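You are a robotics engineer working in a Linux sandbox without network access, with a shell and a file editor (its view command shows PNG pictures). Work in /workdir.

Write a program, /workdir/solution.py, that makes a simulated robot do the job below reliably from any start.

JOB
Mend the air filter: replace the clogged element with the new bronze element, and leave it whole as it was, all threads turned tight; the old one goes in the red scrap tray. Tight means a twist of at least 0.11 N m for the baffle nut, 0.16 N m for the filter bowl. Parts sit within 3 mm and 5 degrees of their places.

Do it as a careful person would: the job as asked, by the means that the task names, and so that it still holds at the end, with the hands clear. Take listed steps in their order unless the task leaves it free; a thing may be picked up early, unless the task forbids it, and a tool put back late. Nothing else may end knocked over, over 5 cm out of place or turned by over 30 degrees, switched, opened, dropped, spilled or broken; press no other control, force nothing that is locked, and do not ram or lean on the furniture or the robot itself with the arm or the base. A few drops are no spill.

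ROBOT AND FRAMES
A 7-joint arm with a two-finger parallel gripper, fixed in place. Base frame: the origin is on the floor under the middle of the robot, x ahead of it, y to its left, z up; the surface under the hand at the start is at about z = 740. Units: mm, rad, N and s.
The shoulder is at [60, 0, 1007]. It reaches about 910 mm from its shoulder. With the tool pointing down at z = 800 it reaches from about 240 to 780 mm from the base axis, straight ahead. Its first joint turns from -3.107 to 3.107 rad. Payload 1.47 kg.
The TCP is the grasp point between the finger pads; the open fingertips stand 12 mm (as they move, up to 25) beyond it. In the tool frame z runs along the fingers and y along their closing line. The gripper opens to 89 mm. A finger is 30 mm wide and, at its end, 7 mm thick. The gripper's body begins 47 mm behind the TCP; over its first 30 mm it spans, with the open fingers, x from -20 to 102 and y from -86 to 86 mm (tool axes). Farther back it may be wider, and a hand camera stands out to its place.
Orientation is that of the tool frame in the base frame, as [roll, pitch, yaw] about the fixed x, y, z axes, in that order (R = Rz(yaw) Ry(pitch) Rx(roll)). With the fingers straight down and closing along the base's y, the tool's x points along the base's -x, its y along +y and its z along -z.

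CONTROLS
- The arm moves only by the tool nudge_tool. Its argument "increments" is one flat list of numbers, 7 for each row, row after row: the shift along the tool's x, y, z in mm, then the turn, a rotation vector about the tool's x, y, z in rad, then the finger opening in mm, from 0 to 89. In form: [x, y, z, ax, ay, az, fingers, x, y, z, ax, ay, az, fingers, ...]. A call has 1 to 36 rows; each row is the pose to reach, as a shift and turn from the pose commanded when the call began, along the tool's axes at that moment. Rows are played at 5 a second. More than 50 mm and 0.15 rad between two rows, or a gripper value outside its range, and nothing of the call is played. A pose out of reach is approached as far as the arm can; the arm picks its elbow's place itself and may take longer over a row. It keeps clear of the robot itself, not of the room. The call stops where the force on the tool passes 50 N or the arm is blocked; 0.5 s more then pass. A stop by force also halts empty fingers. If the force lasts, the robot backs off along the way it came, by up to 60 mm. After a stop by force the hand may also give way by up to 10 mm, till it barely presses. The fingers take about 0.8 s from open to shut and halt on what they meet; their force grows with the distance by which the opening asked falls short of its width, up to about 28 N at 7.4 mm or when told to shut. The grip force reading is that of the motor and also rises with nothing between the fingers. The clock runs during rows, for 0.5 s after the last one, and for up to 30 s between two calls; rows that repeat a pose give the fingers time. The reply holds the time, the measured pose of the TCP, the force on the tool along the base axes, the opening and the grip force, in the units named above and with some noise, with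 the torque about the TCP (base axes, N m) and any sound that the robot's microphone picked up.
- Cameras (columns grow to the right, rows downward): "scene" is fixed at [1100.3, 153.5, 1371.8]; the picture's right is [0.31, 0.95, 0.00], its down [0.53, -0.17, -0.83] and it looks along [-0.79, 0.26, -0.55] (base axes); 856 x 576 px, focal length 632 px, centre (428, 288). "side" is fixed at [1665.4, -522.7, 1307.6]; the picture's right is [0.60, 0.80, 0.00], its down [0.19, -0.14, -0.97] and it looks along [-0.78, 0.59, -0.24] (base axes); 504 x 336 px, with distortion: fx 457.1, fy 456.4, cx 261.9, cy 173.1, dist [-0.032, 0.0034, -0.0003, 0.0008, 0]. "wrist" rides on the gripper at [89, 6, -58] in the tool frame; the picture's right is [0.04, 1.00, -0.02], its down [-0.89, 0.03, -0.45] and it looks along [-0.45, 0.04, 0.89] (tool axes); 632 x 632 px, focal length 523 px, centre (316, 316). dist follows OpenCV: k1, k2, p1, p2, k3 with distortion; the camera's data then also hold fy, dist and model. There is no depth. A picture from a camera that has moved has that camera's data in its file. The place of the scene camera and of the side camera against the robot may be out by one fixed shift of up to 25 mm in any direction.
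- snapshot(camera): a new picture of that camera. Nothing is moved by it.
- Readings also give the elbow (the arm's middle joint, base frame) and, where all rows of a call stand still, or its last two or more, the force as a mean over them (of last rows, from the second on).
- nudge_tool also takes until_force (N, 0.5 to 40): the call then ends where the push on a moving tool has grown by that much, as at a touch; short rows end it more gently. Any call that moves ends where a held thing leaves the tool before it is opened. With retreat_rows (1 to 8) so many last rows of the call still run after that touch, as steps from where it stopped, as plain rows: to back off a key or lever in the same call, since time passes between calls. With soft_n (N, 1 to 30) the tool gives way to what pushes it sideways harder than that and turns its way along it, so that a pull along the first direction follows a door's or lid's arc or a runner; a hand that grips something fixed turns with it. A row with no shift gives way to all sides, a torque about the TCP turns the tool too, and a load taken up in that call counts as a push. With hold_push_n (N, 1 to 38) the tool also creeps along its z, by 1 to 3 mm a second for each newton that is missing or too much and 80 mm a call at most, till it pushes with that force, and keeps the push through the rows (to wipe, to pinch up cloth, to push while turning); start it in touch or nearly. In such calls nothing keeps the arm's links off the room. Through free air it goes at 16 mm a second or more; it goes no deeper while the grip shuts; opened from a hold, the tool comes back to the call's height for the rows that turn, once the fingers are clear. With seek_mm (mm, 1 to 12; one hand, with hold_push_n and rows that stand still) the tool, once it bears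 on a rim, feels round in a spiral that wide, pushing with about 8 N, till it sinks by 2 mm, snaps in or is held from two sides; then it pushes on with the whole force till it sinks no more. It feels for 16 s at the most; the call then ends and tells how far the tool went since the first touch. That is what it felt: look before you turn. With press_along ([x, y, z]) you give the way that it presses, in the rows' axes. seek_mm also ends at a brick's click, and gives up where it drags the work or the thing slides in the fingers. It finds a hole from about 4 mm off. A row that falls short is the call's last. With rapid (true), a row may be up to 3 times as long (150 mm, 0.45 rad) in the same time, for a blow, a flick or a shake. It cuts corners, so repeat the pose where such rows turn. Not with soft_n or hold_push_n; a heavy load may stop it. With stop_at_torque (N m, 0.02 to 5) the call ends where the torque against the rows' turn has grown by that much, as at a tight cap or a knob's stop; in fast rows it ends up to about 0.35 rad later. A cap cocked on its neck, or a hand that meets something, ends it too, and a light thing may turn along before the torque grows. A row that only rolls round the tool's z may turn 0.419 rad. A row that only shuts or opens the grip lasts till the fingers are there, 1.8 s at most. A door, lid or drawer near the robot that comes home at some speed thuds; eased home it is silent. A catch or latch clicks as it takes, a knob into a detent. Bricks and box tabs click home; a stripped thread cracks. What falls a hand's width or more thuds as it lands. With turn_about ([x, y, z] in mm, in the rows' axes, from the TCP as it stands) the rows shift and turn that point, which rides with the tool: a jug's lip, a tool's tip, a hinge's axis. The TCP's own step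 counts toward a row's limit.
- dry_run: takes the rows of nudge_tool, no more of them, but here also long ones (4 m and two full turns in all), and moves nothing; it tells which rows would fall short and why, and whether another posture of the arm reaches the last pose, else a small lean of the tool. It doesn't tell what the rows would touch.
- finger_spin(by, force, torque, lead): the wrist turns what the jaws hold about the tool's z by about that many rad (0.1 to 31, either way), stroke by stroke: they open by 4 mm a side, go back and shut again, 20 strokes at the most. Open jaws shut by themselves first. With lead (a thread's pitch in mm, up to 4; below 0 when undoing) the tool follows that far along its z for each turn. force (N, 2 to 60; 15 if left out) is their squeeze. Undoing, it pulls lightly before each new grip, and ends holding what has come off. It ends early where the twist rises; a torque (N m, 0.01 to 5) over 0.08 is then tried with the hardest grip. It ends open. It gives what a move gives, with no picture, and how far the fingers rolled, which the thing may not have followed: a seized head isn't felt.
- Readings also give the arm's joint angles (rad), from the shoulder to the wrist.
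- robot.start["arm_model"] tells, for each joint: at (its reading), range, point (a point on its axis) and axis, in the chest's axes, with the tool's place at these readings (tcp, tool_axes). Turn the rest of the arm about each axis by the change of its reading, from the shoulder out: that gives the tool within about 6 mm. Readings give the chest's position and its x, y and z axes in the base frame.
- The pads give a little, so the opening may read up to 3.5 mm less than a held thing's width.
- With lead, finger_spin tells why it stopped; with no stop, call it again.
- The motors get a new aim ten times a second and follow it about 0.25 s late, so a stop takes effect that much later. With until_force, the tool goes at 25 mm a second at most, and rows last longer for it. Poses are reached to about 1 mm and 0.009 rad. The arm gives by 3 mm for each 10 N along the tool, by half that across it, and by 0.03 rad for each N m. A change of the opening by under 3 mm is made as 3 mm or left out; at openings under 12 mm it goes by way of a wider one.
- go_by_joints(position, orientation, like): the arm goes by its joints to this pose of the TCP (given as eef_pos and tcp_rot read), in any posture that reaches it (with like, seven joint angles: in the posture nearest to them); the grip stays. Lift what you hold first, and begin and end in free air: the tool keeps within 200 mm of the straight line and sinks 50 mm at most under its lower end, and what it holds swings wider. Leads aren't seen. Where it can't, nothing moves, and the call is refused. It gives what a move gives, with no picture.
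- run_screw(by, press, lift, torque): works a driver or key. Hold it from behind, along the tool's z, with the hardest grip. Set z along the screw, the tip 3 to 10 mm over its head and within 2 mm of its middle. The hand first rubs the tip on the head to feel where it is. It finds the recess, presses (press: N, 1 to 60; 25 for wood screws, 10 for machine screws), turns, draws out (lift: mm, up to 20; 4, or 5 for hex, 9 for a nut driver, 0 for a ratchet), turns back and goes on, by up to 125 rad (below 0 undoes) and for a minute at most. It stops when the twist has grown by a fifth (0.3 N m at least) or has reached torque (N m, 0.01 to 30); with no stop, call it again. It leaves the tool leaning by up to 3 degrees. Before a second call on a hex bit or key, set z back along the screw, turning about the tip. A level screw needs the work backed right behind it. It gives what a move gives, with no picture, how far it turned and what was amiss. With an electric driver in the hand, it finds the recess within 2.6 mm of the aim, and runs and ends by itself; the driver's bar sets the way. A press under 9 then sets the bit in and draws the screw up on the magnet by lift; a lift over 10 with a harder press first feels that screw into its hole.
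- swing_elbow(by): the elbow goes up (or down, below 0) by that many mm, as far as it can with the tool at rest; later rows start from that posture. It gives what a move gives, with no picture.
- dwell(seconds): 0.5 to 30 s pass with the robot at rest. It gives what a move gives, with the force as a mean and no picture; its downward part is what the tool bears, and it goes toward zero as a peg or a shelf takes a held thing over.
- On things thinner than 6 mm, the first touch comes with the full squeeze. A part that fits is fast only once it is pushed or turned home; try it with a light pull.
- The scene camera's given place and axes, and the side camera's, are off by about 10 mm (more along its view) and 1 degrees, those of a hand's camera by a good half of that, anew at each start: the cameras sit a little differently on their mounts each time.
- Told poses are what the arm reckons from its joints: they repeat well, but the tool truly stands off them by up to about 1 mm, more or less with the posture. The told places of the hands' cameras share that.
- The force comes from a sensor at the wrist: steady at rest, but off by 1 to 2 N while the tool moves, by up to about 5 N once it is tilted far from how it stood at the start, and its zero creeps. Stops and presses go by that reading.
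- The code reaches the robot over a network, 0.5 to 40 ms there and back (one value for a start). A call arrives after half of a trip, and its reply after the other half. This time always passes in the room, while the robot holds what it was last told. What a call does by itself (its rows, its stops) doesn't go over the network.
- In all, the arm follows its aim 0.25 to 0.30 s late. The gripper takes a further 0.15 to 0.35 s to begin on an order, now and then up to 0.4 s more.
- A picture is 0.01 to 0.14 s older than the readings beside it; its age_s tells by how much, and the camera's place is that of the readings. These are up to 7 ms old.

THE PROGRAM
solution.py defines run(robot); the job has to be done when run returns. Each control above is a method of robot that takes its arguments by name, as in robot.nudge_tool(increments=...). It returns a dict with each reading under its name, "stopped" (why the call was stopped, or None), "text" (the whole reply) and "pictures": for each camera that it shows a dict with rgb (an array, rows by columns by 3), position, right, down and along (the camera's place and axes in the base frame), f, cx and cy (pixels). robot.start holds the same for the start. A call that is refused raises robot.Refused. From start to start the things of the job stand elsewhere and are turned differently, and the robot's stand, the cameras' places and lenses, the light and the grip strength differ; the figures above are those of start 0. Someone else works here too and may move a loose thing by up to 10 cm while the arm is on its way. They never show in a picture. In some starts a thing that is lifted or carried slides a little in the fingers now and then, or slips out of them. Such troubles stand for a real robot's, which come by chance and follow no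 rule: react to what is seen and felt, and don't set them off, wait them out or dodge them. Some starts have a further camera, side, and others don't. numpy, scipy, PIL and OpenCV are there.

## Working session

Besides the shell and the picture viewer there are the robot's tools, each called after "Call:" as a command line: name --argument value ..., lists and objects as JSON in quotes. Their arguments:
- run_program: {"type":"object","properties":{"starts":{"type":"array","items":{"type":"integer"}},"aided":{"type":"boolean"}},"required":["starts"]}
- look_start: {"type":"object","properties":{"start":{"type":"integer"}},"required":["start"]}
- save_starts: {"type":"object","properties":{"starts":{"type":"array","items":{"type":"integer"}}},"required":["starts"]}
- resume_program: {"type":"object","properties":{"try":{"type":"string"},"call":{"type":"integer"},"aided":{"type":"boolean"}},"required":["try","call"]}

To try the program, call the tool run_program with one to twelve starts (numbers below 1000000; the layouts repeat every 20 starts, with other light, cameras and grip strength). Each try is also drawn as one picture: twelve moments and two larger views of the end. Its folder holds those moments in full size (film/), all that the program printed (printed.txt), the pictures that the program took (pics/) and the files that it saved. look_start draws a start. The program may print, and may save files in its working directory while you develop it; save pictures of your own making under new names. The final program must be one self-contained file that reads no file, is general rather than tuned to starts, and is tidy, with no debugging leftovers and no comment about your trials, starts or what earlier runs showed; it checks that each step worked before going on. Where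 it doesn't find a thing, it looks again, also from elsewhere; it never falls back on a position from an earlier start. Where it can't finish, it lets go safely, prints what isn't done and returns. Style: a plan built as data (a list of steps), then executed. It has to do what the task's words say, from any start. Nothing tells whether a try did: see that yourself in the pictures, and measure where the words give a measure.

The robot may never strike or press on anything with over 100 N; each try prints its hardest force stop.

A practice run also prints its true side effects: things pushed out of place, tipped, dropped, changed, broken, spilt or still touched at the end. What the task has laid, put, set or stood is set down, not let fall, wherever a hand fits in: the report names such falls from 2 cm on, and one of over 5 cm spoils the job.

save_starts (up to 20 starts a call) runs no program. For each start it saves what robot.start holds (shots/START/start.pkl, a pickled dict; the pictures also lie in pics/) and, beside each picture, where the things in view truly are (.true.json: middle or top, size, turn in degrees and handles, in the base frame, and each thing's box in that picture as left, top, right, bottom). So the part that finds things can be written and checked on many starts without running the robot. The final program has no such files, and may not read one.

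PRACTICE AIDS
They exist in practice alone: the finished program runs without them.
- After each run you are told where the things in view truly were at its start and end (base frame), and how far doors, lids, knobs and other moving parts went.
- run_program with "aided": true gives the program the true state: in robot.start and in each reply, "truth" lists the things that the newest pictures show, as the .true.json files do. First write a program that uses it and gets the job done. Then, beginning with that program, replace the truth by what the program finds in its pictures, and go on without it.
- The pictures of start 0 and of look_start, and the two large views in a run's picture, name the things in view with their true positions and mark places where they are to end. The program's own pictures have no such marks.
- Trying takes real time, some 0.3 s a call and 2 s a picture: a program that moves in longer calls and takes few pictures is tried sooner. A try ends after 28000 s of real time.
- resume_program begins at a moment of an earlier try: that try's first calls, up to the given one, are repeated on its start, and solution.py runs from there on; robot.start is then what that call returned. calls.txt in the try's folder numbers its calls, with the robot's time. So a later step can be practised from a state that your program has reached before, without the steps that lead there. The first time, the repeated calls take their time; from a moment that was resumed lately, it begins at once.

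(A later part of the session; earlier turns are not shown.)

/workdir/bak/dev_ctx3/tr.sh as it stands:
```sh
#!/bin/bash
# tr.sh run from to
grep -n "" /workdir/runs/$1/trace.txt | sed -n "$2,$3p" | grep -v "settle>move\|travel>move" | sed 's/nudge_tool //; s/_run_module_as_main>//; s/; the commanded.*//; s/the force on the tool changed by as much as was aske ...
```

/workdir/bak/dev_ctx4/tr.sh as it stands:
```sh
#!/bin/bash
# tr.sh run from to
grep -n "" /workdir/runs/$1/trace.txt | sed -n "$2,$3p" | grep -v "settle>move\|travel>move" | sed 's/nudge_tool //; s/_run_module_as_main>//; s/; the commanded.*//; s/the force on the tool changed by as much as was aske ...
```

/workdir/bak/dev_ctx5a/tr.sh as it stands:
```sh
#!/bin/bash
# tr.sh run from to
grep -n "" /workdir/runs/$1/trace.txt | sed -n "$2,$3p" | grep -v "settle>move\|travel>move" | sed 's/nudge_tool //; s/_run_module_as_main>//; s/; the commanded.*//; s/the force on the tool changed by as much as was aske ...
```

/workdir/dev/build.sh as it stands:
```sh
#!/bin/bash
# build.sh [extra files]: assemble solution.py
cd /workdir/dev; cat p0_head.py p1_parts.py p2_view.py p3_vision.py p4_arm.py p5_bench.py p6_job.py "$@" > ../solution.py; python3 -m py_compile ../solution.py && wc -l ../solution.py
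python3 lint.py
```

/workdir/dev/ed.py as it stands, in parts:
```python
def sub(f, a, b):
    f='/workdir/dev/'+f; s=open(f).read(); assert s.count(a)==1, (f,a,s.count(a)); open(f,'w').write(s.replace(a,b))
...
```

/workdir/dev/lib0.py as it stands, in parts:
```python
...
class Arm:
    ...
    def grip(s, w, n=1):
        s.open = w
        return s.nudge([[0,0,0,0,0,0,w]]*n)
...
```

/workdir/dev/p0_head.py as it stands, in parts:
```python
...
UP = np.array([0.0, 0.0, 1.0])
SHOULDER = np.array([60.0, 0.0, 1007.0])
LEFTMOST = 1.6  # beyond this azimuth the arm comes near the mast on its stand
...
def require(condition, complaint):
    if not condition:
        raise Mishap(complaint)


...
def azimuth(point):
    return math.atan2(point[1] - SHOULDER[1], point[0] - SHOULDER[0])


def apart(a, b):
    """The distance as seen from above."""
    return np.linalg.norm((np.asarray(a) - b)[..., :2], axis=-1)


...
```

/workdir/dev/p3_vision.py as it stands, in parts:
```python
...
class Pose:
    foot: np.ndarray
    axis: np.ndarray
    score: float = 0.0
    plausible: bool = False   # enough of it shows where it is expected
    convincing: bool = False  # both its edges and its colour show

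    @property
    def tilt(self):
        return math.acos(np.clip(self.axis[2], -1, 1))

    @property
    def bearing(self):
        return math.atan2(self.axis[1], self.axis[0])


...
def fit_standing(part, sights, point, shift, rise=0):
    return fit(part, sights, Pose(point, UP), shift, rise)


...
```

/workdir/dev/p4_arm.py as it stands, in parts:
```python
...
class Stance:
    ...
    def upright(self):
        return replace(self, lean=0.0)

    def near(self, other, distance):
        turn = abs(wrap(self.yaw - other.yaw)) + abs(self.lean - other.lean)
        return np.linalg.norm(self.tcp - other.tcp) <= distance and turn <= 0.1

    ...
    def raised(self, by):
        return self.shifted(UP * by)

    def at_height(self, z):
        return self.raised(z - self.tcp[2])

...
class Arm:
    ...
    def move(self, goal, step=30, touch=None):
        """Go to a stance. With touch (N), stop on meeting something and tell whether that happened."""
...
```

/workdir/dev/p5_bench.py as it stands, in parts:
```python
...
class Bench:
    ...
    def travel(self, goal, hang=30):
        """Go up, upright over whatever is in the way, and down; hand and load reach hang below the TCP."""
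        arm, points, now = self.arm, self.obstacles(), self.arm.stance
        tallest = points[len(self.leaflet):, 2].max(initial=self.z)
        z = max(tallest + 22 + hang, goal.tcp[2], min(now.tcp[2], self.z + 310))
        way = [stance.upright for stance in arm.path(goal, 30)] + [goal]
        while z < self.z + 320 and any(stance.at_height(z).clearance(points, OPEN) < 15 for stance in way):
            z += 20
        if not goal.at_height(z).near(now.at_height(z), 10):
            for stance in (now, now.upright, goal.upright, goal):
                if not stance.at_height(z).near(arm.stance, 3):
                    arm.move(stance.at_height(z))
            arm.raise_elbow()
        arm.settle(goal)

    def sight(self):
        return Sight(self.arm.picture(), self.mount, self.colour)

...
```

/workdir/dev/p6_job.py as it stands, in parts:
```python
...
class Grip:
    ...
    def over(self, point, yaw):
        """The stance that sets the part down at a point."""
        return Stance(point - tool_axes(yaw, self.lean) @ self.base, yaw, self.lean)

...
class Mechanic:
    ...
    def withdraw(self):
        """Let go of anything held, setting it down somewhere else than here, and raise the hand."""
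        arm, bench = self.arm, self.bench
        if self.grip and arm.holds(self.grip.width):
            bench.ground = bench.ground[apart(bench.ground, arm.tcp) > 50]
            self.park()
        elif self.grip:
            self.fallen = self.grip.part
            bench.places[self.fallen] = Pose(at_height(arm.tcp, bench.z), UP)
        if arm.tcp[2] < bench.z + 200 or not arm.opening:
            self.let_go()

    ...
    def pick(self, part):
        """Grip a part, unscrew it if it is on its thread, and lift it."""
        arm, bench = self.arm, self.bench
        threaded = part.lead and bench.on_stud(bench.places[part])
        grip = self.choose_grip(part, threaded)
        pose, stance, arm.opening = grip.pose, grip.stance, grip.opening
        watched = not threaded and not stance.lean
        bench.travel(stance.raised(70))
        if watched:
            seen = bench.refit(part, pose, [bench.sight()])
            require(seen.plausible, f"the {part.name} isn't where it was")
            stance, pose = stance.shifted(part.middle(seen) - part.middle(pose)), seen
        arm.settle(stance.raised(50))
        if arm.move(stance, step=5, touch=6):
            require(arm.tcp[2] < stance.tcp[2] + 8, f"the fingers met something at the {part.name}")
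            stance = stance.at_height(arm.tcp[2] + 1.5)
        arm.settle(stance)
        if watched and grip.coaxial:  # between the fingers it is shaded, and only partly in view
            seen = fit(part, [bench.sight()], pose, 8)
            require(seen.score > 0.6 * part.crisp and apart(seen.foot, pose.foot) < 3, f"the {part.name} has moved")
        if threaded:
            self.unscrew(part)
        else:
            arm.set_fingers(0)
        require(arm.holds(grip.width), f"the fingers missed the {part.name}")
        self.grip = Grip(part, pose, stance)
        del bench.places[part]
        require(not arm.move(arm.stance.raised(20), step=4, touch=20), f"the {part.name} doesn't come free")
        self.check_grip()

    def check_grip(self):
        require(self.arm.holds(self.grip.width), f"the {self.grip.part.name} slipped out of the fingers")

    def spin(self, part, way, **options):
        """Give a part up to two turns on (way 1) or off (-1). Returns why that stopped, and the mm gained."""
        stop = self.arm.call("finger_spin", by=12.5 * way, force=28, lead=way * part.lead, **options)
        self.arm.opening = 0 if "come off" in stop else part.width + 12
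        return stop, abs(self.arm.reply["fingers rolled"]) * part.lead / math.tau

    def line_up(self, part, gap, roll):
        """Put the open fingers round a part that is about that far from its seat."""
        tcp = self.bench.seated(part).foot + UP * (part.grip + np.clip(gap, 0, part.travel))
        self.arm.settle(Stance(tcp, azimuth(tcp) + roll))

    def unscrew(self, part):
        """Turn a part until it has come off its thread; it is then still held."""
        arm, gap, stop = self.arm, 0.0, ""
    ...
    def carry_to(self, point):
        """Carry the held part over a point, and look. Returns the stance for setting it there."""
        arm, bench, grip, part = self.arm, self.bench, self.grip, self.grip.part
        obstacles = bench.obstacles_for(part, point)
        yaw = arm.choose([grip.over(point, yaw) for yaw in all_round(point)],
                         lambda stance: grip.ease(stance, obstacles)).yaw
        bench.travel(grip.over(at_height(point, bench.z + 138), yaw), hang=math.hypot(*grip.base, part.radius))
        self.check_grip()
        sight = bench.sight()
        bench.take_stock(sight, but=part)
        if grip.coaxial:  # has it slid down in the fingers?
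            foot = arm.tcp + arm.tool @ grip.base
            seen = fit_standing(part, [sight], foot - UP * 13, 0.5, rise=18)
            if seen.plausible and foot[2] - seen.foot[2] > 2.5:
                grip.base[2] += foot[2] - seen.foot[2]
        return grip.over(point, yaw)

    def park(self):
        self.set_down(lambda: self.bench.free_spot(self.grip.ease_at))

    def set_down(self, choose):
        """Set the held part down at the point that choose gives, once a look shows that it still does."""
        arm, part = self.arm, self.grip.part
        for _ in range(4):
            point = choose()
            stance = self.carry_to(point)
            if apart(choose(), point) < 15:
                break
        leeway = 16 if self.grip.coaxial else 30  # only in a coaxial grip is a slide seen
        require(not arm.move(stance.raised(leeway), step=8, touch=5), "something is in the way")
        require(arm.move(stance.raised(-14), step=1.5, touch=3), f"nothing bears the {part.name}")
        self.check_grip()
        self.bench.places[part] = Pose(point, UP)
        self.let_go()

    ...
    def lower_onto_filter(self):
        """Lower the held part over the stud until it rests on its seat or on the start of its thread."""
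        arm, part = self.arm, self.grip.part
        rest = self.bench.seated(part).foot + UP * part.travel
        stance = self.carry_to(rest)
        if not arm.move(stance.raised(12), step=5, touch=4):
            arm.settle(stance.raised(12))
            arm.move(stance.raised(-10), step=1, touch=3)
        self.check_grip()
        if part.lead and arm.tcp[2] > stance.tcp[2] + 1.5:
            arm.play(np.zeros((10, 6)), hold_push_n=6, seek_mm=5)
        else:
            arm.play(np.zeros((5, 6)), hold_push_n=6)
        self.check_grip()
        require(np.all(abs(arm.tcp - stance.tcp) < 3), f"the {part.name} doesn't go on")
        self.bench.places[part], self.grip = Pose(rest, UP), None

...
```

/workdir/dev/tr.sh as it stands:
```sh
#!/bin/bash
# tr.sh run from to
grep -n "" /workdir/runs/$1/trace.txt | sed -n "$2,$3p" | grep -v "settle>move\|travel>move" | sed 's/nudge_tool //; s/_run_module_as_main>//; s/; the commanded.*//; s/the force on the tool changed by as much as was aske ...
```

```bash
cd /workdir/dev; python3 - <<'E'
from ed import *
sub('p4_arm.py','''    def near(self, other, distance):''','''    @property
    def off_mast(self):
        """The stance swung about the shoulder, if need be, until the arm is clear of the mast."""
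        turn = min(LEFTMOST + 0.2 - azimuth(self.tcp), 0)
        tcp = SHOULDER + Rotation.from_rotvec(UP * turn).apply(self.tcp - SHOULDER)
        return replace(self, tcp=tcp, yaw=self.yaw + turn)

    def near(self, other, distance):''')
sub('p5_bench.py','''            for stance in (now, now.upright, goal.upright, goal):
                if not stance.at_height(z).near(arm.stance, 3):
                    arm.move(stance.at_height(z))
''','''            start, end = now.at_height(max(z, now.tcp[2])), goal.at_height(z)
            for stance in (start, start.upright, start.upright.off_mast, end.upright, end):
                if not stance.near(arm.stance, 3):
                    arm.move(stance)
''')
sub('p6_job.py','''            bench.ground = bench.ground[apart(bench.ground, arm.tcp) > 50]
            self.park()
''','''            bench.ground = bench.ground[apart(bench.ground, arm.tcp) > 50]
            self.lift()
            self.park()
''')
sub('p6_job.py','''        del bench.places[part]
        require(not arm.move(arm.stance.raised(20), step=4, touch=20), f"the {part.name} doesn't come free")
        self.check_grip()
''','''        del bench.places[part]
        self.lift()

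    def lift(self):
        """Raise the held part slowly until it is off the bench, or clear of the filter's stud."""
        arm, bench, foot = self.arm, self.bench, self.held_foot()
        rise = max(20, (bench.z + 120 - foot[2]) * (apart(foot, bench.filter) < 30))
        require(not arm.move(arm.stance.raised(rise), step=4, touch=15), f"the {self.grip.part.name} is caught")
        self.check_grip()

    def held_foot(self):
        return self.arm.tcp + self.arm.tool @ self.grip.base

    def gauge_slide(self, sight):
        """Note how far the sight shows the held part to have slid down in the fingers."""
        foot = self.held_foot()
        seen = fit_standing(self.grip.part, [sight], foot - UP * 13, 0.5, rise=18)
        if seen.plausible and foot[2] - seen.foot[2] > 2.5:
            self.grip.base[2] += foot[2] - seen.foot[2]
''')
sub('p6_job.py','''        if grip.coaxial:  # has it slid down in the fingers?
            foot = arm.tcp + arm.tool @ grip.base
            seen = fit_standing(part, [sight], foot - UP * 13, 0.5, rise=18)
            if seen.plausible and foot[2] - seen.foot[2] > 2.5:
                grip.base[2] += foot[2] - seen.foot[2]
''','''        if grip.coaxial:
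            self.gauge_slide(sight)
''')
sub('p6_job.py','stance.raised(-14), step=1.5','stance.raised(-30), step=1.5')
sub('p6_job.py','''        self.check_grip()
        if part.lead and arm.tcp[2] > stance.tcp[2] + 1.5:
''','''        self.check_grip()
        if arm.tcp[2] > stance.tcp[2] + 1.5:
            self.gauge_slide(self.bench.sight())
            stance = self.grip.over(rest, stance.yaw)
        if part.lead and arm.tcp[2] > stance.tcp[2] + 1.5:
''')
sub('p6_job.py','''        require(np.all(abs(arm.tcp - stance.tcp) < 3), f"the {part.name} doesn't go on")
''','''        require(np.all(abs(arm.tcp - stance.tcp) < [5, 5, 3]), f"the {part.name} doesn't go on")
''')
E
./build.sh debug.py; cat p2_view.py p3_vision.py
```

```text
1373 ../solution.py


class View:
    """A picture and its camera, corrected by the mount's error (shift, turn)."""

    def __init__(self, picture, mount=np.zeros(6)):
        self.picture = picture
        self.rgb = np.asarray(picture["rgb"])
        self.f = picture["f"]
        self.centre = np.array([picture["cx"], picture["cy"]]) - 0.5
        axes = np.column_stack([picture[k] for k in ("right", "down", "along")])
        self.eye = np.asarray(picture["position"]) + axes @ mount[:3]
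        self.axes = axes @ Rotation.from_rotvec(mount[3:]).as_matrix()

    def project(self, points):
        seen = (np.asarray(points) - self.eye) @ self.axes
        return self.centre + self.f * seen[..., :2] / np.maximum(seen[..., 2:], 1.0)

    def on_plane(self, pixels, z):
        flat = (np.asarray(pixels, float) - self.centre) / self.f
        rays = np.concatenate([flat, np.ones_like(flat[..., :1])], -1) @ self.axes.T
        return self.eye + rays * (z - self.eye[2]) / np.minimum(rays[..., 2:], -0.05)

    def shows(self, pixels, margin=0):
        size = np.array(self.rgb.shape[1::-1])
        return ((pixels >= margin) & (pixels <= size - 1 - margin)).all(-1)

    def rectify(self, image, grid):
        """The image's values at the points of a grid, and where there are any."""
        pixels = self.project(grid).astype(np.float32)
        values = cv2.remap(image, pixels[..., 0], pixels[..., 1], cv2.INTER_LINEAR)
        return values, self.shows(pixels, 2)


def level_grid(middle, z, reach, cell):
    steps = np.arange(-reach, reach + cell / 2, cell)
    x, y = np.meshgrid(middle[0] + steps, middle[1] + steps)
    return np.dstack([x, y, np.full_like(x, z)])


def texture_matches(views, middle, z, search):
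    """Spots of the bench's wear that two views share: (view, view, pixels, pixels)."""
    grid, half = level_grid(middle, z, 280, 0.8), 24
    maps = []
    for view in views:
        red = np.log(view.rgb[..., 0].astype(np.float32) + 10)
        flat, valid = view.rectify(red, grid)
        smooth = cv2.GaussianBlur(flat, (0, 0), 7)
        detail = np.clip(cv2.GaussianBlur(flat, (0, 0), 1) - smooth, -0.15, 0.15)
        valid = cv2.erode(valid.astype(np.uint8), np.ones((2 * half + 9,) * 2, np.uint8))
        maps.append((detail, valid))
    matches, edge = [], half + search
    spots = range(edge, len(grid) - edge, 30)
    for i, j in itertools.combinations(range(len(views)), 2):
        (one, valid_one), (two, valid_two) = maps[i], maps[j]
        pairs = []
        for r, c in itertools.product(spots, spots):
            if not (valid_one[r, c] and valid_two[r, c]):
                continue
            score = cv2.matchTemplate(two[r - edge:r + edge + 1, c - edge:c + edge + 1],
                                      one[r - half:r + half + 1, c - half:c + half + 1],
                                      cv2.TM_CCOEFF_NORMED)
            _, best, _, (u, v) = cv2.minMaxLoc(score)
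            if best < 0.6 or not (0 < u < 2 * search and 0 < v < 2 * search):
                continue
            around = np.array([score[v, u - 1:u + 2], score[v - 1:v + 2, u]])
            bend = 2 * best - around[:, 0] - around[:, 2]
            if bend.min() > 0.02:
                shift = np.array([u, v]) - search + (around[:, 2] - around[:, 0]) / (2 * bend)
                pairs.append([grid[r, c], grid[r, c] + [*(0.8 * shift), 0]])
        if pairs:
            pairs = np.array(pairs)
            matches.append((i, j, views[i].project(pairs[:, 0]), views[j].project(pairs[:, 1])))
    return matches


def calibrate(pictures, middle):
    """The hand camera's mount error, the bench's height, and spots that surely lie on the bench.

    Upright views cannot tell a higher camera from a lower bench; a touch settles that later.
    """
    spread = np.array([5, 5, 0.01, 0.01, 0.01, 15])
    level = View(pictures[0]).axes.T[:, :2]

    def unpack(x):
        x = x * spread
        return np.r_[level @ x[:2], x[2:5]], NOMINAL_BENCH + x[5]

    def gaps(x):
        mount, z = unpack(x)
        views = [View(p, mount) for p in pictures]
        return np.concatenate([views[j].project(views[i].on_plane(a, z)) - b
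                               for i, j, a, b in matches])

    best = np.zeros(6)
    for search, scales in ((36, (20, 6, 2)), (6, (1, 0.6))):
        mount, z = unpack(best)
        matches = texture_matches([View(p, mount) for p in pictures], middle, z, search)
        require(matches, "the views of the bench have nothing in common")
        for scale in scales:
            best = least_squares(lambda x: np.r_[gaps(x).ravel(), 0.5 * x], best,
                                 loss="cauchy", f_scale=scale).x
    mount, z = unpack(best)
    spots = np.concatenate([View(pictures[i], mount).on_plane(a, z) for i, _, a, _ in matches])
    return mount, z, spots[np.linalg.norm(gaps(best), axis=1) < 1.5]


def ramp(values, none, full):
    return np.clip((values - none) / (full - none), 0, 1)


class Sight(View):
    """A view with its edges, and with its colours judged against the bench's."""

    def __init__(self, picture, mount, bench_colour):
        super().__init__(picture, mount)
        rgb = cv2.GaussianBlur(self.rgb.astype(np.float32), (0, 0), 1.0)
        tone = np.log((rgb + 4) / (np.float32(bench_colour) + 4))
        light, red, blue = tone[..., 1], tone[..., 0] - tone[..., 1], tone[..., 2] - tone[..., 1]
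        yellow = ramp(-blue - 0.6 * red, -0.05, 0.1)
        brass = yellow * ramp(blue, -0.28, -0.45)
        bench = ramp(abs(red), 0.2, 0.12) * ramp(abs(blue), 0.22, 0.14) * ramp(abs(light), 0.55, 0.4)
        self.colours = {
            "blue": ramp(blue - red, 0.22, 0.4) * ramp(blue, 0.06, 0.16),
            "brass": brass,
            "bronze": brass * ramp(red, 0.3, 0.42),
            "red": ramp(red, 0.45, 0.6) * (1 - yellow),
            "white": ramp(light, 0.22, 0.45) * ramp(blue, -0.42, -0.3)
            * ramp(red, 0.52, 0.42) * ramp(red, 0.04, 0.12),
            "dark": ramp(light, -0.3, -0.5) * ramp(red, 0.1, 0.2) * ramp(red, 0.75, 0.55) * (1 - brass),
            "paper": 0.65 * ramp(light, 0.15, 0.45) + 0.35 * (1 - bench),
            "bench": bench,
        }
        dx, dy = (cv2.Sobel(tone, cv2.CV_32F, *d, scale=1 / 8) for d in ((1, 0), (0, 1)))
        self.slopes = np.dstack([(dx * dx).sum(2), (dx * dy).sum(2), (dy * dy).sum(2)])

    def colour_at(self, colour, points):
        return self.rectify(self.colours[colour], points)

    def edge_at(self, points, tangents):
        """How clearly an edge runs through each point along its tangent, from 0 to 1."""
        slopes, shown = self.rectify(self.slopes, points)
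        xx, xy, yy = np.moveaxis(slopes, -1, 0)
        u, v = np.moveaxis(unit(self.project(points + tangents) - self.project(points)), -1, 0)
        lengthwise = np.maximum(xx * u * u + 2 * xy * u * v + yy * v * v, 0)
        step = np.maximum(np.sqrt(np.maximum(xx + yy - lengthwise, 0)) - np.sqrt(lengthwise), 0)
        return step / (step + 0.06), shown

    def blobs(self, colour, z, least, most):
        """Outlines of one colour, largest first, that cover least to most mm² at height z."""
        mask = cv2.morphologyEx((self.colours[colour] > 0.5).astype(np.uint8),
                                cv2.MORPH_OPEN, np.ones((2, 2), np.uint8))
        found = []
        for contour in cv2.findContours(mask, cv2.RETR_EXTERNAL, cv2.CHAIN_APPROX_SIMPLE)[0]:
            pixels = cv2.convexHull(contour)[:, 0]
            area = cv2.contourArea(self.on_plane(pixels, z)[:, :2].astype(np.float32))
            if least < area < most:
                found.append((area, pixels))
        return [pixels for _, pixels in sorted(found, key=lambda b: -b[0])]


def mean_shown(values, shown, least=0.6):
    """The mean over each row's visible points; a row that is mostly hidden counts for less."""
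    return (values * shown).sum(1) / np.maximum(shown.sum(1), least * shown.shape[1])


def likeness(part, sight, foot, axis):
    """How well the part's edges and colours match the sight, for each of many poses."""
    foot, axis = foot[:, None], axis[:, None]
    height = ((sight.eye - foot) * axis).sum(-1, keepdims=True)
    aside = sight.eye - foot - height * axis
    near = unit(aside)
    across = np.cross(axis, near)
    distance = np.linalg.norm(aside, axis=-1, keepdims=True)

    def spread(count, start=-1.0, stop=1.0):
        return np.linspace(start, stop, count)[None, :, None]

    def ring(radius, z, angles):
        cos, sin = np.cos(angles), np.sin(angles)
        return foot + axis * z + radius * (cos * near + sin * across), cos * across - sin * near

    lines, tints = [], []
    for colour, radius, low, high, bore in part.pieces:
        flank = np.arccos(np.minimum(radius / distance, 0.95))
        along = spread(int((high - low) / (3 if colour else 5)) + 1, low + 1.5, high - 1.5)
        for side in (-flank, flank):
            points = ring(radius, along, side)[0]
            lines.append((points, np.broadcast_to(axis, points.shape)))
        if colour is None:
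            continue
        front = np.where(height > (low + high) / 2, high, low)
        back = low + high - front
        covered = (colour == "blue") & (front == high)
        end_on = (abs(height - front) > 0.35 * distance) & ~covered
        arc = spread(int(np.clip(1.5 * radius, 10, 24)))
        rim = np.where(end_on, 3 * arc, flank * arc)
        lines += [ring(radius, back, flank * arc), ring(radius, front, rim)]
        skin = [ring(radius, low + (high - low) * k, 0.85 * flank * spread(7))[0] for k in (0.25, 0.75)]
        if bore:
            lines.append(ring(np.where(end_on, bore, radius), np.where(end_on, front, back), rim))
            face = np.where(end_on, front, 0.9 * front + 0.1 * back)
            skin.append(ring(np.where(end_on, (radius + bore) / 2, radius), face, rim)[0])
        halo = [ring(radius + 4, spread(4, low, high), side)[0] for side in (-flank, flank)]
        halo.append(ring(radius + 2, back + 4 * np.sign(back - front), flank * spread(5))[0])
        inside, outside = (mean_shown(*sight.colour_at(colour, np.hstack(p))) for p in (skin, halo))
        tints.append(inside * (1 - outside))
    edges = mean_shown(*sight.edge_at(*(np.concatenate(c, 1) for c in zip(*lines))))
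    return edges, np.average(tints, axis=0, weights=[2, 0.5, 0.5][:len(tints)])


def optimise(score, start, spread, count):
    """The best parameters within about the spread of the start, by a narrowing random search."""
    random = np.random.default_rng(0)
    spread = np.array(spread, float)
    tries = start + spread * random.uniform(-1, 1, (3 * count, len(spread)))
    for _ in range(9):
        best = tries[np.argsort(-score(tries))[:count // 25]]
        spread = spread * 0.55
        steps = 0.25 * spread * random.normal(size=(count // 2, len(spread)))
        mixes = best[random.integers(len(best), size=(3, count // 2))]
        tries = np.r_[best, mixes[0] + 0.4 * (mixes[1] - mixes[2]) + steps]
    return tries[np.argmax(score(tries))]


@dataclass
class Pose:
    foot: np.ndarray
    axis: np.ndarray
    score: float = 0.0
    plausible: bool = False   # enough of it shows where it is expected
    convincing: bool = False  # both its edges and its colour show

    @property
    def tilt(self):
        return math.acos(np.clip(self.axis[2], -1, 1))

    @property
    def bearing(self):
        return math.atan2(self.axis[1], self.axis[0])


def score_of(pose):
    return pose.score


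def best_of(poses):
    """The convincing poses, best first."""
    return sorted((pose for pose in poses if pose.convincing), key=score_of, reverse=True)


def fit(part, sights, guess, shift, rise=0, turn=0, tip=0):
    """The pose that matches the sights best, within about so much of a guess."""
    def poses(rows):
        tilt = guess.tilt + rows[:, 4:]
        axis = heading(guess.bearing + rows[:, 3]) * np.sin(tilt) + UP * np.cos(tilt)
        return part.middle(guess) + rows[:, :3] - axis * part.pieces[0][3] / 2, axis

    def match(rows):
        return np.mean([likeness(part, sight, *poses(rows)) for sight in sights], axis=0)

    best = optimise(lambda rows: [1, 0.4] @ match(rows), 0, [shift, shift, rise, turn, tip], 2500 if tip else 700)[None]
    (foot,), (axis,) = poses(best)
    edges, tint = match(best)[:, 0]
    score = edges + 0.4 * tint
    return Pose(foot, axis, score, score > 0.88 * part.crisp, edges > part.crisp and tint > 0.2)


def fit_standing(part, sights, point, shift, rise=0):
    return fit(part, sights, Pose(point, UP), shift, rise)


def fit_lying(part, sights, point, shift, rise=0, tip=0):
    """The pose of a part on its side, with the middle of its first piece about over the point."""
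    guess = Pose(point + [-part.pieces[0][3] / 2, 0, part.radius], unit(np.array([1, 0, -part.taper])))
    return fit(part, sights, guess, shift, rise, math.pi, tip)


RESTING = (fit_standing, fit_lying)


def leaflet_face(origin, x, width, slope):
    """Points on the leaning leaflet, for each row x of: its facing, distance and side shift."""
    width, slope = (g.reshape(1, -1, 1) for g in np.meshgrid(width, slope))
    back = heading(x[:, :1])
    return (origin + back * (x[:, 1:2, None] + 0.45 * slope) + UP * 0.89 * np.maximum(slope, 0)
            + np.cross(back, UP) * (x[:, 2:, None] + width))


def fit_leaflet(sights, origin):
    """Points all over the leaflet that stands behind the origin; none if it isn't there."""
    def share(colour, x, width, slope):
        points = leaflet_face(origin, x, width, slope)
        values, shown = zip(*(sight.colour_at(colour, points) for sight in sights))
        return mean_shown(np.hstack(values), np.hstack(shown), least=0.25)

    def score(x):
        width, slope = np.linspace(-200, 200, 9), [8, 40, 90]
        sides = share("paper", x, [-200, 200], slope) - share("paper", x, [-225, 225], slope)
        return share("paper", x, width, slope) * share("bench", x, width, [-12, -50]) + 0.3 * sides

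    best = optimise(score, np.array([azimuth(origin), 200, 0]), [1.3, 160, 320], count=2000)[None]
    points = leaflet_face(origin, best, np.linspace(-215, 215, 30), np.linspace(0, 300, 21))[0]
    return points if score(best)[0] > 0.5 else points[:0]


def fit_housing(sights, origin):
    """Points on the tops of the filter's plate, ports, body and stud, turned as its brass ports show."""
    def slab(angle, half_length, half_width, z):
        x, y = np.meshgrid(*(np.linspace(-half, half, half // 4 + 2) for half in (half_length, half_width)))
        return origin + Rotation.from_euler("z", angle).apply(np.c_[x.ravel(), y.ravel(), np.full(x.size, z)])

    angles = np.linspace(0, math.pi, 90)
    ports = np.array([slab(angle, 54, 8, 30) for angle in angles])
    brass = sum(np.prod(sight.colour_at("brass", ports), axis=0).sum(1) for sight in sights)
    sizes = (75, 45, 8), (56, 9, 38), (31, 31, 48), (20, 20, 58), (4, 4, 112)
    return np.concatenate([slab(angles[np.argmax(brass)], *size) for size in sizes])
```

Call:
run_program --starts '[303,474,438,309,312,313,314,315,316,317,318,319]' --aided true

```text
start 303: the program ran to its end; ended at 887 s after 310 calls; force stops 0; side effects: none; picture: runs/041_start303/film.png
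truly, at the start (base frame, mm): bronze element middle [23.0, 556.0, 765.0], turned 82.0 degrees; baffle nut middle [-11.0, 471.0, 851.0], turned 15.0 degrees; filter bowl middle [-11.0, 471.0, 846.0], turned -80.0 degrees; clogged element middle [-11.0, 471.0, 823.0], turned 15.0 degrees; red scrap tray top [225.0, 494.0, 748.0], turned 96.0 degrees
truly, at the end (base frame, mm): bronze element middle [-11.0, 471.0, 823.0], turned 56.0 degrees; baffle nut middle [-11.0, 471.0, 851.0], turned 91.0 degrees; filter bowl middle [-11.0, 471.0, 845.0], turned 11.0 degrees; clogged element middle [226.0, 492.0, 769.0], turned -23.0 degrees; red scrap tray top [225.0, 494.0, 748.0], turned 96.0 degrees; scrap tray middle [225.0, 494.0, 759.0], turned 96.0 degrees; filter leaflet middle [-69.0, 734.0, 876.0], turned 25.0 degrees
MOVED bronze element [ 23. 556. 765.] [-35. 559. 765.] tilt 0 t 476.5 tcp [ 23.3 557.1 845.2]
Trying to seat the bronze element: the bronze element isn't where it was.
MOVED bronze element [-35. 559. 765.] [-45. 559. 765.] tilt 0 t 481.5 tcp [ 21.1 587.  959.2]
The filter is mended.
filter err [-0.1 -0.3] z err 0.1 time 886.5 pics 47

start 474: the program ran to its end; ended at 844 s after 290 calls; force stops 0; side effects: none; picture: runs/041_start474/film.png
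truly, at the start (base frame, mm): bronze element middle [259.0, 451.0, 758.0], turned -33.0 degrees; baffle nut middle [32.0, 465.0, 845.0], turned -57.0 degrees; filter bowl middle [32.0, 465.0, 838.0], turned 7.0 degrees; clogged element middle [32.0, 465.0, 816.0], turned 7.0 degrees; red scrap tray top [179.0, 526.0, 741.0], turned -160.0 degrees
truly, at the end (base frame, mm): bronze element middle [33.0, 464.0, 816.0], turned -18.0 degrees; baffle nut middle [32.0, 465.0, 844.0], turned -169.0 degrees; filter bowl middle [32.0, 465.0, 839.0], turned -87.0 degrees; clogged element middle [180.0, 525.0, 762.0], turned -9.0 degrees; red scrap tray top [179.0, 526.0, 741.0], turned -160.0 degrees; scrap tray middle [179.0, 526.0, 752.0], turned -160.0 degrees; filter leaflet middle [-14.0, 773.0, 870.0], turned -1.0 degrees
The filter is mended.
filter err [-0.3 -1. ] z err 0.3 time 843.9 pics 42

start 438: the program ran to its end; ended at 956 s after 311 calls; force stops 0; side effects: none; picture: runs/041_start438/film.png
truly, at the start (base frame, mm): bronze element middle [375.0, 338.0, 759.0], turned 174.0 degrees; baffle nut middle [67.0, 458.0, 845.0], turned 5.0 degrees; filter bowl middle [67.0, 458.0, 840.0], turned 74.0 degrees; clogged element middle [67.0, 458.0, 817.0], turned 5.0 degrees; red scrap tray top [229.0, 440.0, 742.0], turned -7.0 degrees; filter leaflet middle [65.0, 675.0, 871.0], turned 11.0 degrees
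truly, at the end (base frame, mm): bronze element middle [67.0, 459.0, 817.0], turned -122.0 degrees; baffle nut middle [67.0, 458.0, 845.0], turned 84.0 degrees; filter bowl middle [67.0, 458.0, 839.0], turned -80.0 degrees; clogged element middle [230.0, 439.0, 763.0], turned 32.0 degrees; red scrap tray top [229.0, 440.0, 742.0], turned -7.0 degrees; scrap tray middle [229.0, 440.0, 753.0], turned -7.0 degrees; filter leaflet middle [65.0, 675.0, 871.0], turned 11.0 degrees
The filter is mended.
filter err [0.2 0.1] z err -0.2 time 956.0 pics 42

start 309: the program ran to its end; ended at 912 s after 318 calls; force stops 0; side effects: none; picture: runs/041_start309/film.png
truly, at the start (base frame, mm): bronze element middle [285.0, 308.0, 765.0], turned 116.0 degrees; baffle nut middle [263.0, 437.0, 853.0], turned -144.0 degrees; filter bowl middle [263.0, 437.0, 847.0], turned -137.0 degrees; clogged element middle [263.0, 437.0, 823.0], turned -13.0 degrees; red scrap tray top [437.0, 295.0, 748.0], turned -93.0 degrees; scrap tray middle [437.0, 295.0, 759.0], turned -93.0 degrees
truly, at the end (base frame, mm): bronze element middle [263.0, 437.0, 823.0], turned -141.0 degrees; baffle nut middle [263.0, 437.0, 851.0], turned -26.0 degrees; filter bowl middle [263.0, 437.0, 845.0], turned -51.0 degrees; clogged element middle [436.0, 294.0, 769.0], turned -40.0 degrees; red scrap tray top [437.0, 295.0, 748.0], turned -93.0 degrees; scrap tray middle [437.0, 295.0, 759.0], turned -93.0 degrees; filter leaflet middle [418.0, 657.0, 877.0], turned -15.0 degrees
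Trying to unscrew the filter bowl and stand it aside: the arm stopped: stopped in row 16: the held thing left the tool; the commanded pose is now the measured one.
The filter is mended.
filter err [1.7 0.1] z err 0.8 time 912.1 pics 43

start 312: the program ran to its end; ended at 891 s after 292 calls; force stops 0; side effects: none; picture: runs/041_start312/film.png
truly, at the start (base frame, mm): bronze element middle [541.0, 429.0, 752.0], turned 148.0 degrees; baffle nut middle [301.0, 619.0, 838.0], turned -53.0 degrees; filter bowl middle [301.0, 619.0, 832.0], turned -53.0 degrees; clogged element middle [301.0, 619.0, 810.0], turned -53.0 degrees; red scrap tray top [314.0, 450.0, 735.0], turned 26.0 degrees; scrap tray middle [314.0, 450.0, 746.0], turned 26.0 degrees
truly, at the end (base frame, mm): bronze element middle [301.0, 619.0, 810.0], turned -47.0 degrees; baffle nut middle [301.0, 619.0, 838.0], turned 11.0 degrees; filter bowl middle [301.0, 619.0, 832.0], turned -146.0 degrees; clogged element middle [314.0, 448.0, 756.0], turned -38.0 degrees; red scrap tray top [314.0, 450.0, 735.0], turned 26.0 degrees; scrap tray middle [314.0, 450.0, 746.0], turned 26.0 degrees; filter leaflet middle [515.0, 717.0, 864.0], turned -53.0 degrees
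The filter is mended.
filter err [-0.3  0.3] z err 0.0 time 890.6 pics 42

start 313: the program ran to its end; ended at 907 s after 308 calls; force stops 0; side effects: none; picture: runs/041_start313/film.png
truly, at the start (base frame, mm): bronze element middle [258.0, 408.0, 752.0], turned -63.0 degrees; baffle nut middle [24.0, 504.0, 838.0], turned 6.0 degrees; filter bowl middle [24.0, 504.0, 833.0], turned 161.0 degrees; clogged element middle [24.0, 504.0, 810.0], turned 6.0 degrees; red scrap tray top [183.0, 547.0, 735.0], turned 127.0 degrees
truly, at the end (base frame, mm): bronze element middle [24.0, 504.0, 810.0], turned 36.0 degrees; baffle nut middle [24.0, 504.0, 838.0], turned 71.0 degrees; filter bowl middle [24.0, 504.0, 832.0], turned 69.0 degrees; clogged element middle [182.0, 544.0, 756.0], turned -10.0 degrees; red scrap tray top [183.0, 547.0, 735.0], turned 127.0 degrees; scrap tray middle [183.0, 547.0, 746.0], turned 127.0 degrees; filter leaflet middle [38.0, 816.0, 864.0], turned -4.0 degrees
The filter is mended.
filter err [-0.4 -0.1] z err 0.2 time 907.0 pics 43

start 314: the program ran to its end; ended at 987 s after 362 calls; force stops 0; side effects: none; picture: runs/041_start314/film.png
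truly, at the start (base frame, mm): bronze element middle [259.0, 451.0, 758.0], turned -33.0 degrees; baffle nut middle [32.0, 465.0, 845.0], turned -57.0 degrees; filter bowl middle [32.0, 465.0, 838.0], turned 7.0 degrees; clogged element middle [32.0, 465.0, 816.0], turned 7.0 degrees; red scrap tray top [179.0, 526.0, 741.0], turned -160.0 degrees; scrap tray middle [179.0, 526.0, 752.0], turned -160.0 degrees
truly, at the end (base frame, mm): bronze element middle [32.0, 464.0, 816.0], turned -75.0 degrees; baffle nut middle [32.0, 465.0, 844.0], turned 32.0 degrees; filter bowl middle [32.0, 465.0, 839.0], turned 51.0 degrees; clogged element middle [179.0, 525.0, 762.0], turned -1.0 degrees; red scrap tray top [179.0, 526.0, 741.0], turned -160.0 degrees; scrap tray middle [179.0, 526.0, 752.0], turned -160.0 degrees; filter leaflet middle [-14.0, 773.0, 870.0], turned -1.0 degrees
Trying to unscrew the filter bowl and stand it aside: the arm stopped: stopped in row 2: the held thing left the tool; the commanded pose is now the measured one.
   in hand clogged element [-0.2  0.2  4.9] tilt 0 t 530.2
MOVED baffle nut [ 40. 593. 744.] [-45. 561. 744.] tilt 0 t 619.1 tcp [ 40.5 593.4 763.7]
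Trying to screw the baffle nut on tight: the baffle nut has moved.
The filter is mended.
filter err [ 0.5 -0.6] z err 0.6 time 987.2 pics 48

start 315: the program ran to its end; ended at 998 s after 328 calls; force stops 0; side effects: none; picture: runs/041_start315/film.png
truly, at the start (base frame, mm): bronze element middle [325.0, 548.0, 755.0], turned 4.0 degrees; baffle nut middle [146.0, 520.0, 841.0], turned 2.0 degrees; filter bowl middle [146.0, 520.0, 837.0], turned -172.0 degrees; clogged element middle [146.0, 520.0, 813.0], turned 2.0 degrees; red scrap tray top [349.0, 453.0, 738.0], turned -169.0 degrees
truly, at the end (base frame, mm): bronze element middle [146.0, 521.0, 813.0], turned -33.0 degrees; baffle nut middle [146.0, 520.0, 841.0], turned 78.0 degrees; filter bowl middle [146.0, 520.0, 836.0], turned 80.0 degrees; clogged element middle [349.0, 452.0, 759.0], turned -10.0 degrees; red scrap tray top [349.0, 453.0, 738.0], turned -169.0 degrees; scrap tray middle [349.0, 453.0, 749.0], turned -169.0 degrees; filter leaflet middle [155.0, 747.0, 867.0], turned 17.0 degrees
Trying to seat the bronze element: the bronze element doesn't go on.
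   in hand filter bowl [0.4 0.  4.2] tilt 0 t 888.9
The filter is mended.
filter err [0.  0.4] z err 0.8 time 997.5 pics 48

start 316: the program ran to its end; ended at 851 s after 302 calls; force stops 0; side effects: none; picture: runs/041_start316/film.png
truly, at the start (base frame, mm): bronze element middle [506.0, 467.0, 764.0], turned -21.0 degrees; baffle nut middle [111.0, 465.0, 852.0], turned 151.0 degrees; filter bowl middle [111.0, 465.0, 846.0], turned -95.0 degrees; clogged element middle [111.0, 465.0, 822.0], turned -1.0 degrees; red scrap tray top [359.0, 541.0, 747.0], turned -106.0 degrees; scrap tray middle [359.0, 541.0, 758.0], turned -106.0 degrees; filter leaflet middle [189.0, 778.0, 876.0], turned -3.0 degrees
truly, at the end (base frame, mm): bronze element middle [111.0, 466.0, 822.0], turned 16.0 degrees; baffle nut middle [111.0, 465.0, 850.0], turned 79.0 degrees; filter bowl middle [111.0, 465.0, 844.0], turned 171.0 degrees; clogged element middle [359.0, 541.0, 768.0], turned -41.0 degrees; red scrap tray top [359.0, 541.0, 747.0], turned -106.0 degrees; scrap tray middle [359.0, 541.0, 758.0], turned -106.0 degrees; filter leaflet middle [189.0, 778.0, 876.0], turned -3.0 degrees; yellow hose plug middle [756.0, 653.0, 751.0], turned 49.0 degrees
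Trying to unscrew the baffle nut and lay it aside: the arm stopped: stopped in row 13: the held thing left the tool; the commanded pose is now the measured one.
The filter is mended.
filter err [-0.8  0. ] z err -0.3 time 850.6 pics 45

start 317: the program ran to its end; ended at 863 s after 282 calls; force stops 0; side effects: none; picture: runs/041_start317/film.png
truly, at the start (base frame, mm): bronze element middle [161.0, 364.0, 767.0], turned 115.0 degrees; baffle nut middle [100.0, 472.0, 853.0], turned 96.0 degrees; filter bowl middle [100.0, 472.0, 848.0], turned 101.0 degrees; clogged element middle [100.0, 472.0, 825.0], turned 7.0 degrees; red scrap tray top [253.0, 431.0, 750.0], turned 100.0 degrees; scrap tray middle [253.0, 431.0, 761.0], turned 100.0 degrees
truly, at the end (base frame, mm): bronze element middle [100.0, 472.0, 825.0], turned 137.0 degrees; baffle nut middle [100.0, 472.0, 853.0], turned 171.0 degrees; filter bowl middle [100.0, 472.0, 847.0], turned 100.0 degrees; clogged element middle [254.0, 431.0, 771.0], turned -24.0 degrees; red scrap tray top [253.0, 431.0, 750.0], turned 100.0 degrees; scrap tray middle [253.0, 431.0, 761.0], turned 100.0 degrees; filter leaflet middle [288.0, 749.0, 878.0], turned 8.0 degrees
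The filter is mended.
filter err [-0.5 -0.9] z err 0.1 time 862.8 pics 42

start 318: the program ran to its end; ended at 896 s after 295 calls; force stops 0; side effects: none; picture: runs/041_start318/film.png
truly, at the start (base frame, mm): bronze element middle [375.0, 338.0, 759.0], turned 174.0 degrees; baffle nut middle [67.0, 458.0, 845.0], turned 5.0 degrees; filter bowl middle [67.0, 458.0, 840.0], turned 74.0 degrees; clogged element middle [67.0, 458.0, 817.0], turned 5.0 degrees; red scrap tray top [229.0, 440.0, 742.0], turned -7.0 degrees
truly, at the end (base frame, mm): bronze element middle [67.0, 459.0, 817.0], turned -127.0 degrees; baffle nut middle [67.0, 458.0, 845.0], turned 87.0 degrees; filter bowl middle [67.0, 458.0, 839.0], turned -18.0 degrees; clogged element middle [230.0, 439.0, 763.0], turned 44.0 degrees; red scrap tray top [229.0, 440.0, 742.0], turned -7.0 degrees; scrap tray middle [229.0, 440.0, 753.0], turned -7.0 degrees; filter leaflet middle [65.0, 675.0, 871.0], turned 11.0 degrees
The filter is mended.
filter err [-0.3  0.3] z err 0.4 time 895.6 pics 42

start 319: the program ran to its end; ended at 867 s after 307 calls; force stops 0; side effects: none; picture: runs/041_start319/film.png
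truly, at the start (base frame, mm): bronze element middle [563.0, 392.0, 756.0], turned 51.0 degrees; baffle nut middle [177.0, 461.0, 844.0], turned -3.0 degrees; filter bowl middle [177.0, 461.0, 837.0], turned -12.0 degrees; clogged element middle [177.0, 461.0, 814.0], turned -12.0 degrees; red scrap tray top [431.0, 491.0, 739.0], turned -117.0 degrees
truly, at the end (base frame, mm): bronze element middle [177.0, 462.0, 814.0], turned 100.0 degrees; baffle nut middle [177.0, 461.0, 842.0], turned -107.0 degrees; filter bowl middle [177.0, 461.0, 837.0], turned -122.0 degrees; clogged element middle [432.0, 490.0, 760.0], turned -24.0 degrees; red scrap tray top [431.0, 491.0, 739.0], turned -117.0 degrees; scrap tray middle [431.0, 491.0, 750.0], turned -117.0 degrees; filter leaflet middle [425.0, 756.0, 868.0], turned -12.0 degrees; yellow hose plug middle [822.0, 461.0, 743.0], turned 85.0 degrees
The filter is mended.
filter err [-0.7 -0.7] z err -0.3 time 866.9 pics 45
```

```bash
cd /workdir; mkdir -p bak/dev_ctx7a; cp dev/*.py dev/*.sh bak/dev_ctx7a/; n=$(grep -n "lower_onto_filter" runs/041_start315/trace.txt | head -1 | cut -d: -f1); dev/tr.sh 041_start315 $((n-10)) $((n+26)) 230; cd dev; python3 t_marg.py 041 | tail -30
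```

```text
223:   picture 24 wrist mount>take>pick
224:   fit ['take', 'pick'] bronze element 1 [324.8 547.5 734.8] tilt 0 score 1.18 2 err [-0.2 -0.5  0.8] 0
225:544.9 take>pick>set_fingers  [325.1 547.2  31.4] w 29.6 28.3 F [0.6, 0.0, 0.1] Tz 0.0 j [ 0.9  0.7  0.3 -0.3  0.8 -0.5] ln0.0  
226:546.7 pick>lift>move {'uf': 15} [325.1 547.6  51.7] w 28.8 27.7 F [0.5, 0.1, -0.8] Tz -0.0 j [ 0.9  0.7  0.3 -0.2  0.9 -0.6] ln0.0  
229:551.3 swing_elbow carry_to>travel>raise_elbow {'by': 200} [145.8 519.2 169.3] w 28.8 27.8 F [0.5, -0.3, -0.8] Tz 0.0 j [ 1.1  0.3  0.4 -0.1  1.   0.2] ln-0.0  
232:   picture 25 wrist mount>lower_onto_filter>carry_to
233:   in hand bronze element [1.3 0.5 1. ] tilt 0 t 553.3
234:   fit ['take_stock', 'refit'] filter bowl 1 [ 32.8 386.6 734.8] tilt 0 score 0.55 1 err [-0.2 -0.4  0.8] 0
235:   fit ['best_of', 'fit_standing'] filter bowl 1 [ 32.8 386.6 734.8] tilt 0 score 0.55 1 err [-0.2 -0.4  0.8] 0
236:   fit ['take_stock', 'refit'] baffle nut 1 [225.7 411.4 734.8] tilt 0 score 0.94 2 err [0.7 0.4 0.8] 0
237:   fit ['gauge_slide', 'fit_standing'] bronze element 1 [146.5 520.8 872.4] tilt 0 score 1.12 2 err [-0.5 -0.2  0.4] 0
238:557.5 mount>lower_onto_filter>move {'uf': 4} [145.7 520.2 100.4] w 28.8 28.2 F [0.6, -0.1, -0.6] Tz 0.0 j [ 1.1  0.4  0.4 -0.2  0.8  0.2] ln0.0  
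240:561.2 mount>lower_onto_filter>move {'uf': 3} [145.9 520.4  93.5] w 28.8 27.5 F [0.2, -1.1, 0.0] Tz 0.0 j [ 1.1  0.4  0.4 -0.2  0.8  0.2] ln-0.0  stopped in row 11: TOUCH
241:   picture 26 wrist mount>lower_onto_filter
242:   in hand bronze element [ 1.7 -0.3  1.3] tilt 1 t 561.2
243:   fit ['gauge_slide', 'fit_standing'] bronze element 1 [146.  521.5 796.6] tilt 0 score 1.13 2 err [ 0.  -0.5  0.6] 1
244:563.0 mount>lower_onto_filter {'hold_push_n': 6} [145.8 520.3  93.2] w 28.8 28.8 F [-0.6, -4.4, 5.0] Tz 0.0 j [ 1.1  0.4  0.4 -0.2  0.8  0.2] ln-0.0  
245:      mean force: [-0.34, -3.99, 5.0]
246:566.8 withdraw>lift>move {'uf': 15} [146.2 520.5 149. ] w 28.8 28.2 F [0.3, 0.0, -0.9] Tz 0.0 j [ 1.1  0.3  0.4 -0.1  0.9  0.2] ln-0.0  
250:   picture 27 wrist park>set_down>carry_to
251:   in hand bronze element [ 1.9 -0.2  0.8] tilt 0 t 570.9
252:   fit ['take_stock', 'refit'] filter bowl 1 [ 33.6 387.5 734.8] tilt 0 score 0.62 1 err [0.6 0.5 0.8] 0
253:   fit ['take_stock', 'refit'] baffle nut 1 [216.1 405.2 734.8] tilt 0 score 0.18 0 err [-8.9 -5.8  0.8] 0
254:   fit ['gauge_slide', 'fit_standing'] bronze element 1 [297.  580.4 872.6] tilt 0 score 1.16 2 err [-0.  -0.6  0.6] 0
255:577.1 park>set_down>move {'uf': 5} [296.5 577.9  46.9] w 28.8 27.6 F [0.4, 0.1, -0.7] Tz 0.0 j [ 1.   0.8  0.3 -0.2  0.9  0. ] ln-0.0  
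256:580.3 park>set_down>move {'uf': 3} [296.7 578.7  31.6] w 28.8 27.9 F [0.4, -0.2, 0.3] Tz 0.0 j [ 1.   0.8  0.3 -0.2  0.9  0. ] ln0.0  stopped in row 13: TOUCH
257:581.5 set_down>let_go>set_fingers  [296.7 578.7  31.6] w 49.2 0.1 F [0.2, 0.0, 0.2] Tz 0.0 j [ 1.   0.8  0.3 -0.2  0.9  0. ] ln0.0  
258:583.2 set_down>let_go>move  [297.  578.2 102. ] w 49.2 0.1 F [0.4, 0.0, -0.2] Tz 0.0 j [ 1.   0.7  0.3 -0.2  1.   0. ] ln0.0  
('baffle nut', 'carry_to') 20 e [0.53 0.53 0.55 0.63] 041_start313 31 t [0.   0.   0.01 0.14] 041_start309 14
('baffle nut', 'check_seat') 12 e [0.53 0.55 0.57 0.59] 041_start314 39 t [0.65 0.66 0.67 0.69] 041_start317 33
('baffle nut', 'examine') 1 e [0.68 0.68] 041_start314 34 t [0.61 0.61] 041_start314 34
('baffle nut', 'locate') 25 e [0.65 0.7  0.71 0.74] 041_start314 32 t [0.63 0.64 0.65 0.68] 041_start314 29
('baffle nut', 'locate.seat') 2 e [0.76 0.76 0.76] 041_start474 12 t [0.65 0.65 0.65] 041_start474 12
('baffle nut', 'lower_onto_filter') 1 e [0.61 0.61] 041_start313 32 t [0.16 0.16] 041_start313 32
('baffle nut', 'pick') 13 e [0.56 0.58 0.62 0.67] 041_start316 32 t [0.36 0.42 0.6  0.65] 041_start309 30
('baffle nut', 'pick.close') 12 e [0.49 0.53 0.6  0.62] 041_start313 30 t [0.   0.   0.1  0.37] 041_start313 30
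('bronze element', 'carry_to') 11 e [0.35 0.6  0.63 0.68] 041_start317 19 t [0.15 0.55 0.59 0.64] 041_start317 19
('bronze element', 'check_seat') 12 e [0.72 0.73 0.74 0.76] 041_start318 27 t [0.84 0.85 0.88 0.89] 041_start309 28
('bronze element', 'examine') 3 e [0.77 0.77 0.79 0.77] 041_start319 25 t [0.78 0.84 0.87 0.84] 041_start316 25
('bronze element', 'locate') 15 e [0.36 0.76 0.77 0.79] 041_start318 11 t [0.14 0.71 0.74 0.84] 041_start318 11
('bronze element', 'pick') 13 e [0.74 0.75 0.76 0.79] 041_start313 23 t [0.8  0.86 0.88 0.91] 041_start474 23
('bronze element', 'pick.close') 13 e [0.57 0.6  0.6  0.76] 041_start438 24 t [0.51 0.51 0.55 0.7 ] 041_start438 24
('bronze element', 'survey') 11 e [0.46 0.64 0.73 0.8 ] 041_start312 8 t [0.26 0.81 0.86 0.88] 041_start312 8
('clogged element', 'carry_to') 11 e [0.55 0.66 0.69 0.76] 041_start438 19 t [0.21 0.22 0.24 0.32] 041_start309 20
('clogged element', 'locate') 24 e [0.86 0.86 0.87 0.88] 041_start318 41 t [0.32 0.44 0.58 0.7 ] 041_start312 41
('clogged element', 'locate.seat') 24 e [0.84 0.84 0.85 0.86] 041_start318 16 t [0.77 0.77 0.81 0.92] 041_start312 16
('clogged element', 'pick') 12 e [0.81 0.81 0.82 0.83] 041_start309 18 t [0.79 0.81 0.82 0.88] 041_start309 18
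('clogged element', 'pick.close') 12 e [0.61 0.61 0.64 0.72] 041_start438 18 t [0.35 0.37 0.54 0.65] 041_start309 19
('filter bowl', 'carry_to') 24 e [0.27 0.36 0.36 0.6 ] 041_start474 13 t [0.16 0.26 0.28 0.5 ] 041_start474 13
('filter bowl', 'check_seat') 12 e [0.59 0.6  0.6  0.63] 041_start474 39 t [0.43 0.46 0.5  0.55] 041_start318 39
('filter bowl', 'locate') 26 e [0.25 0.4  0.61 0.66] 041_start315 22 t [0.1  0.38 0.61 0.76] 041_start315 22
('filter bowl', 'locate.seat') 26 e [0.65 0.65 0.67 0.69] 041_start318 9 t [0.57 0.57 0.58 0.64] 041_start318 9
('filter bowl', 'pick') 12 e [0.58 0.59 0.62 0.65] 041_start318 35 t [0.58 0.68 0.75 0.78] 041_start303 40
('filter bowl', 'pick.close') 12 e [0.54 0.57 0.59 0.61] 041_start315 42 t [0.45 0.53 0.53 0.59] 041_start303 41
('filter bowl', 'survey') 16 e [0.46 0.49 0.5  0.61] 041_start317 8 t [0.46 0.52 0.55 0.64] 041_start317 8
```

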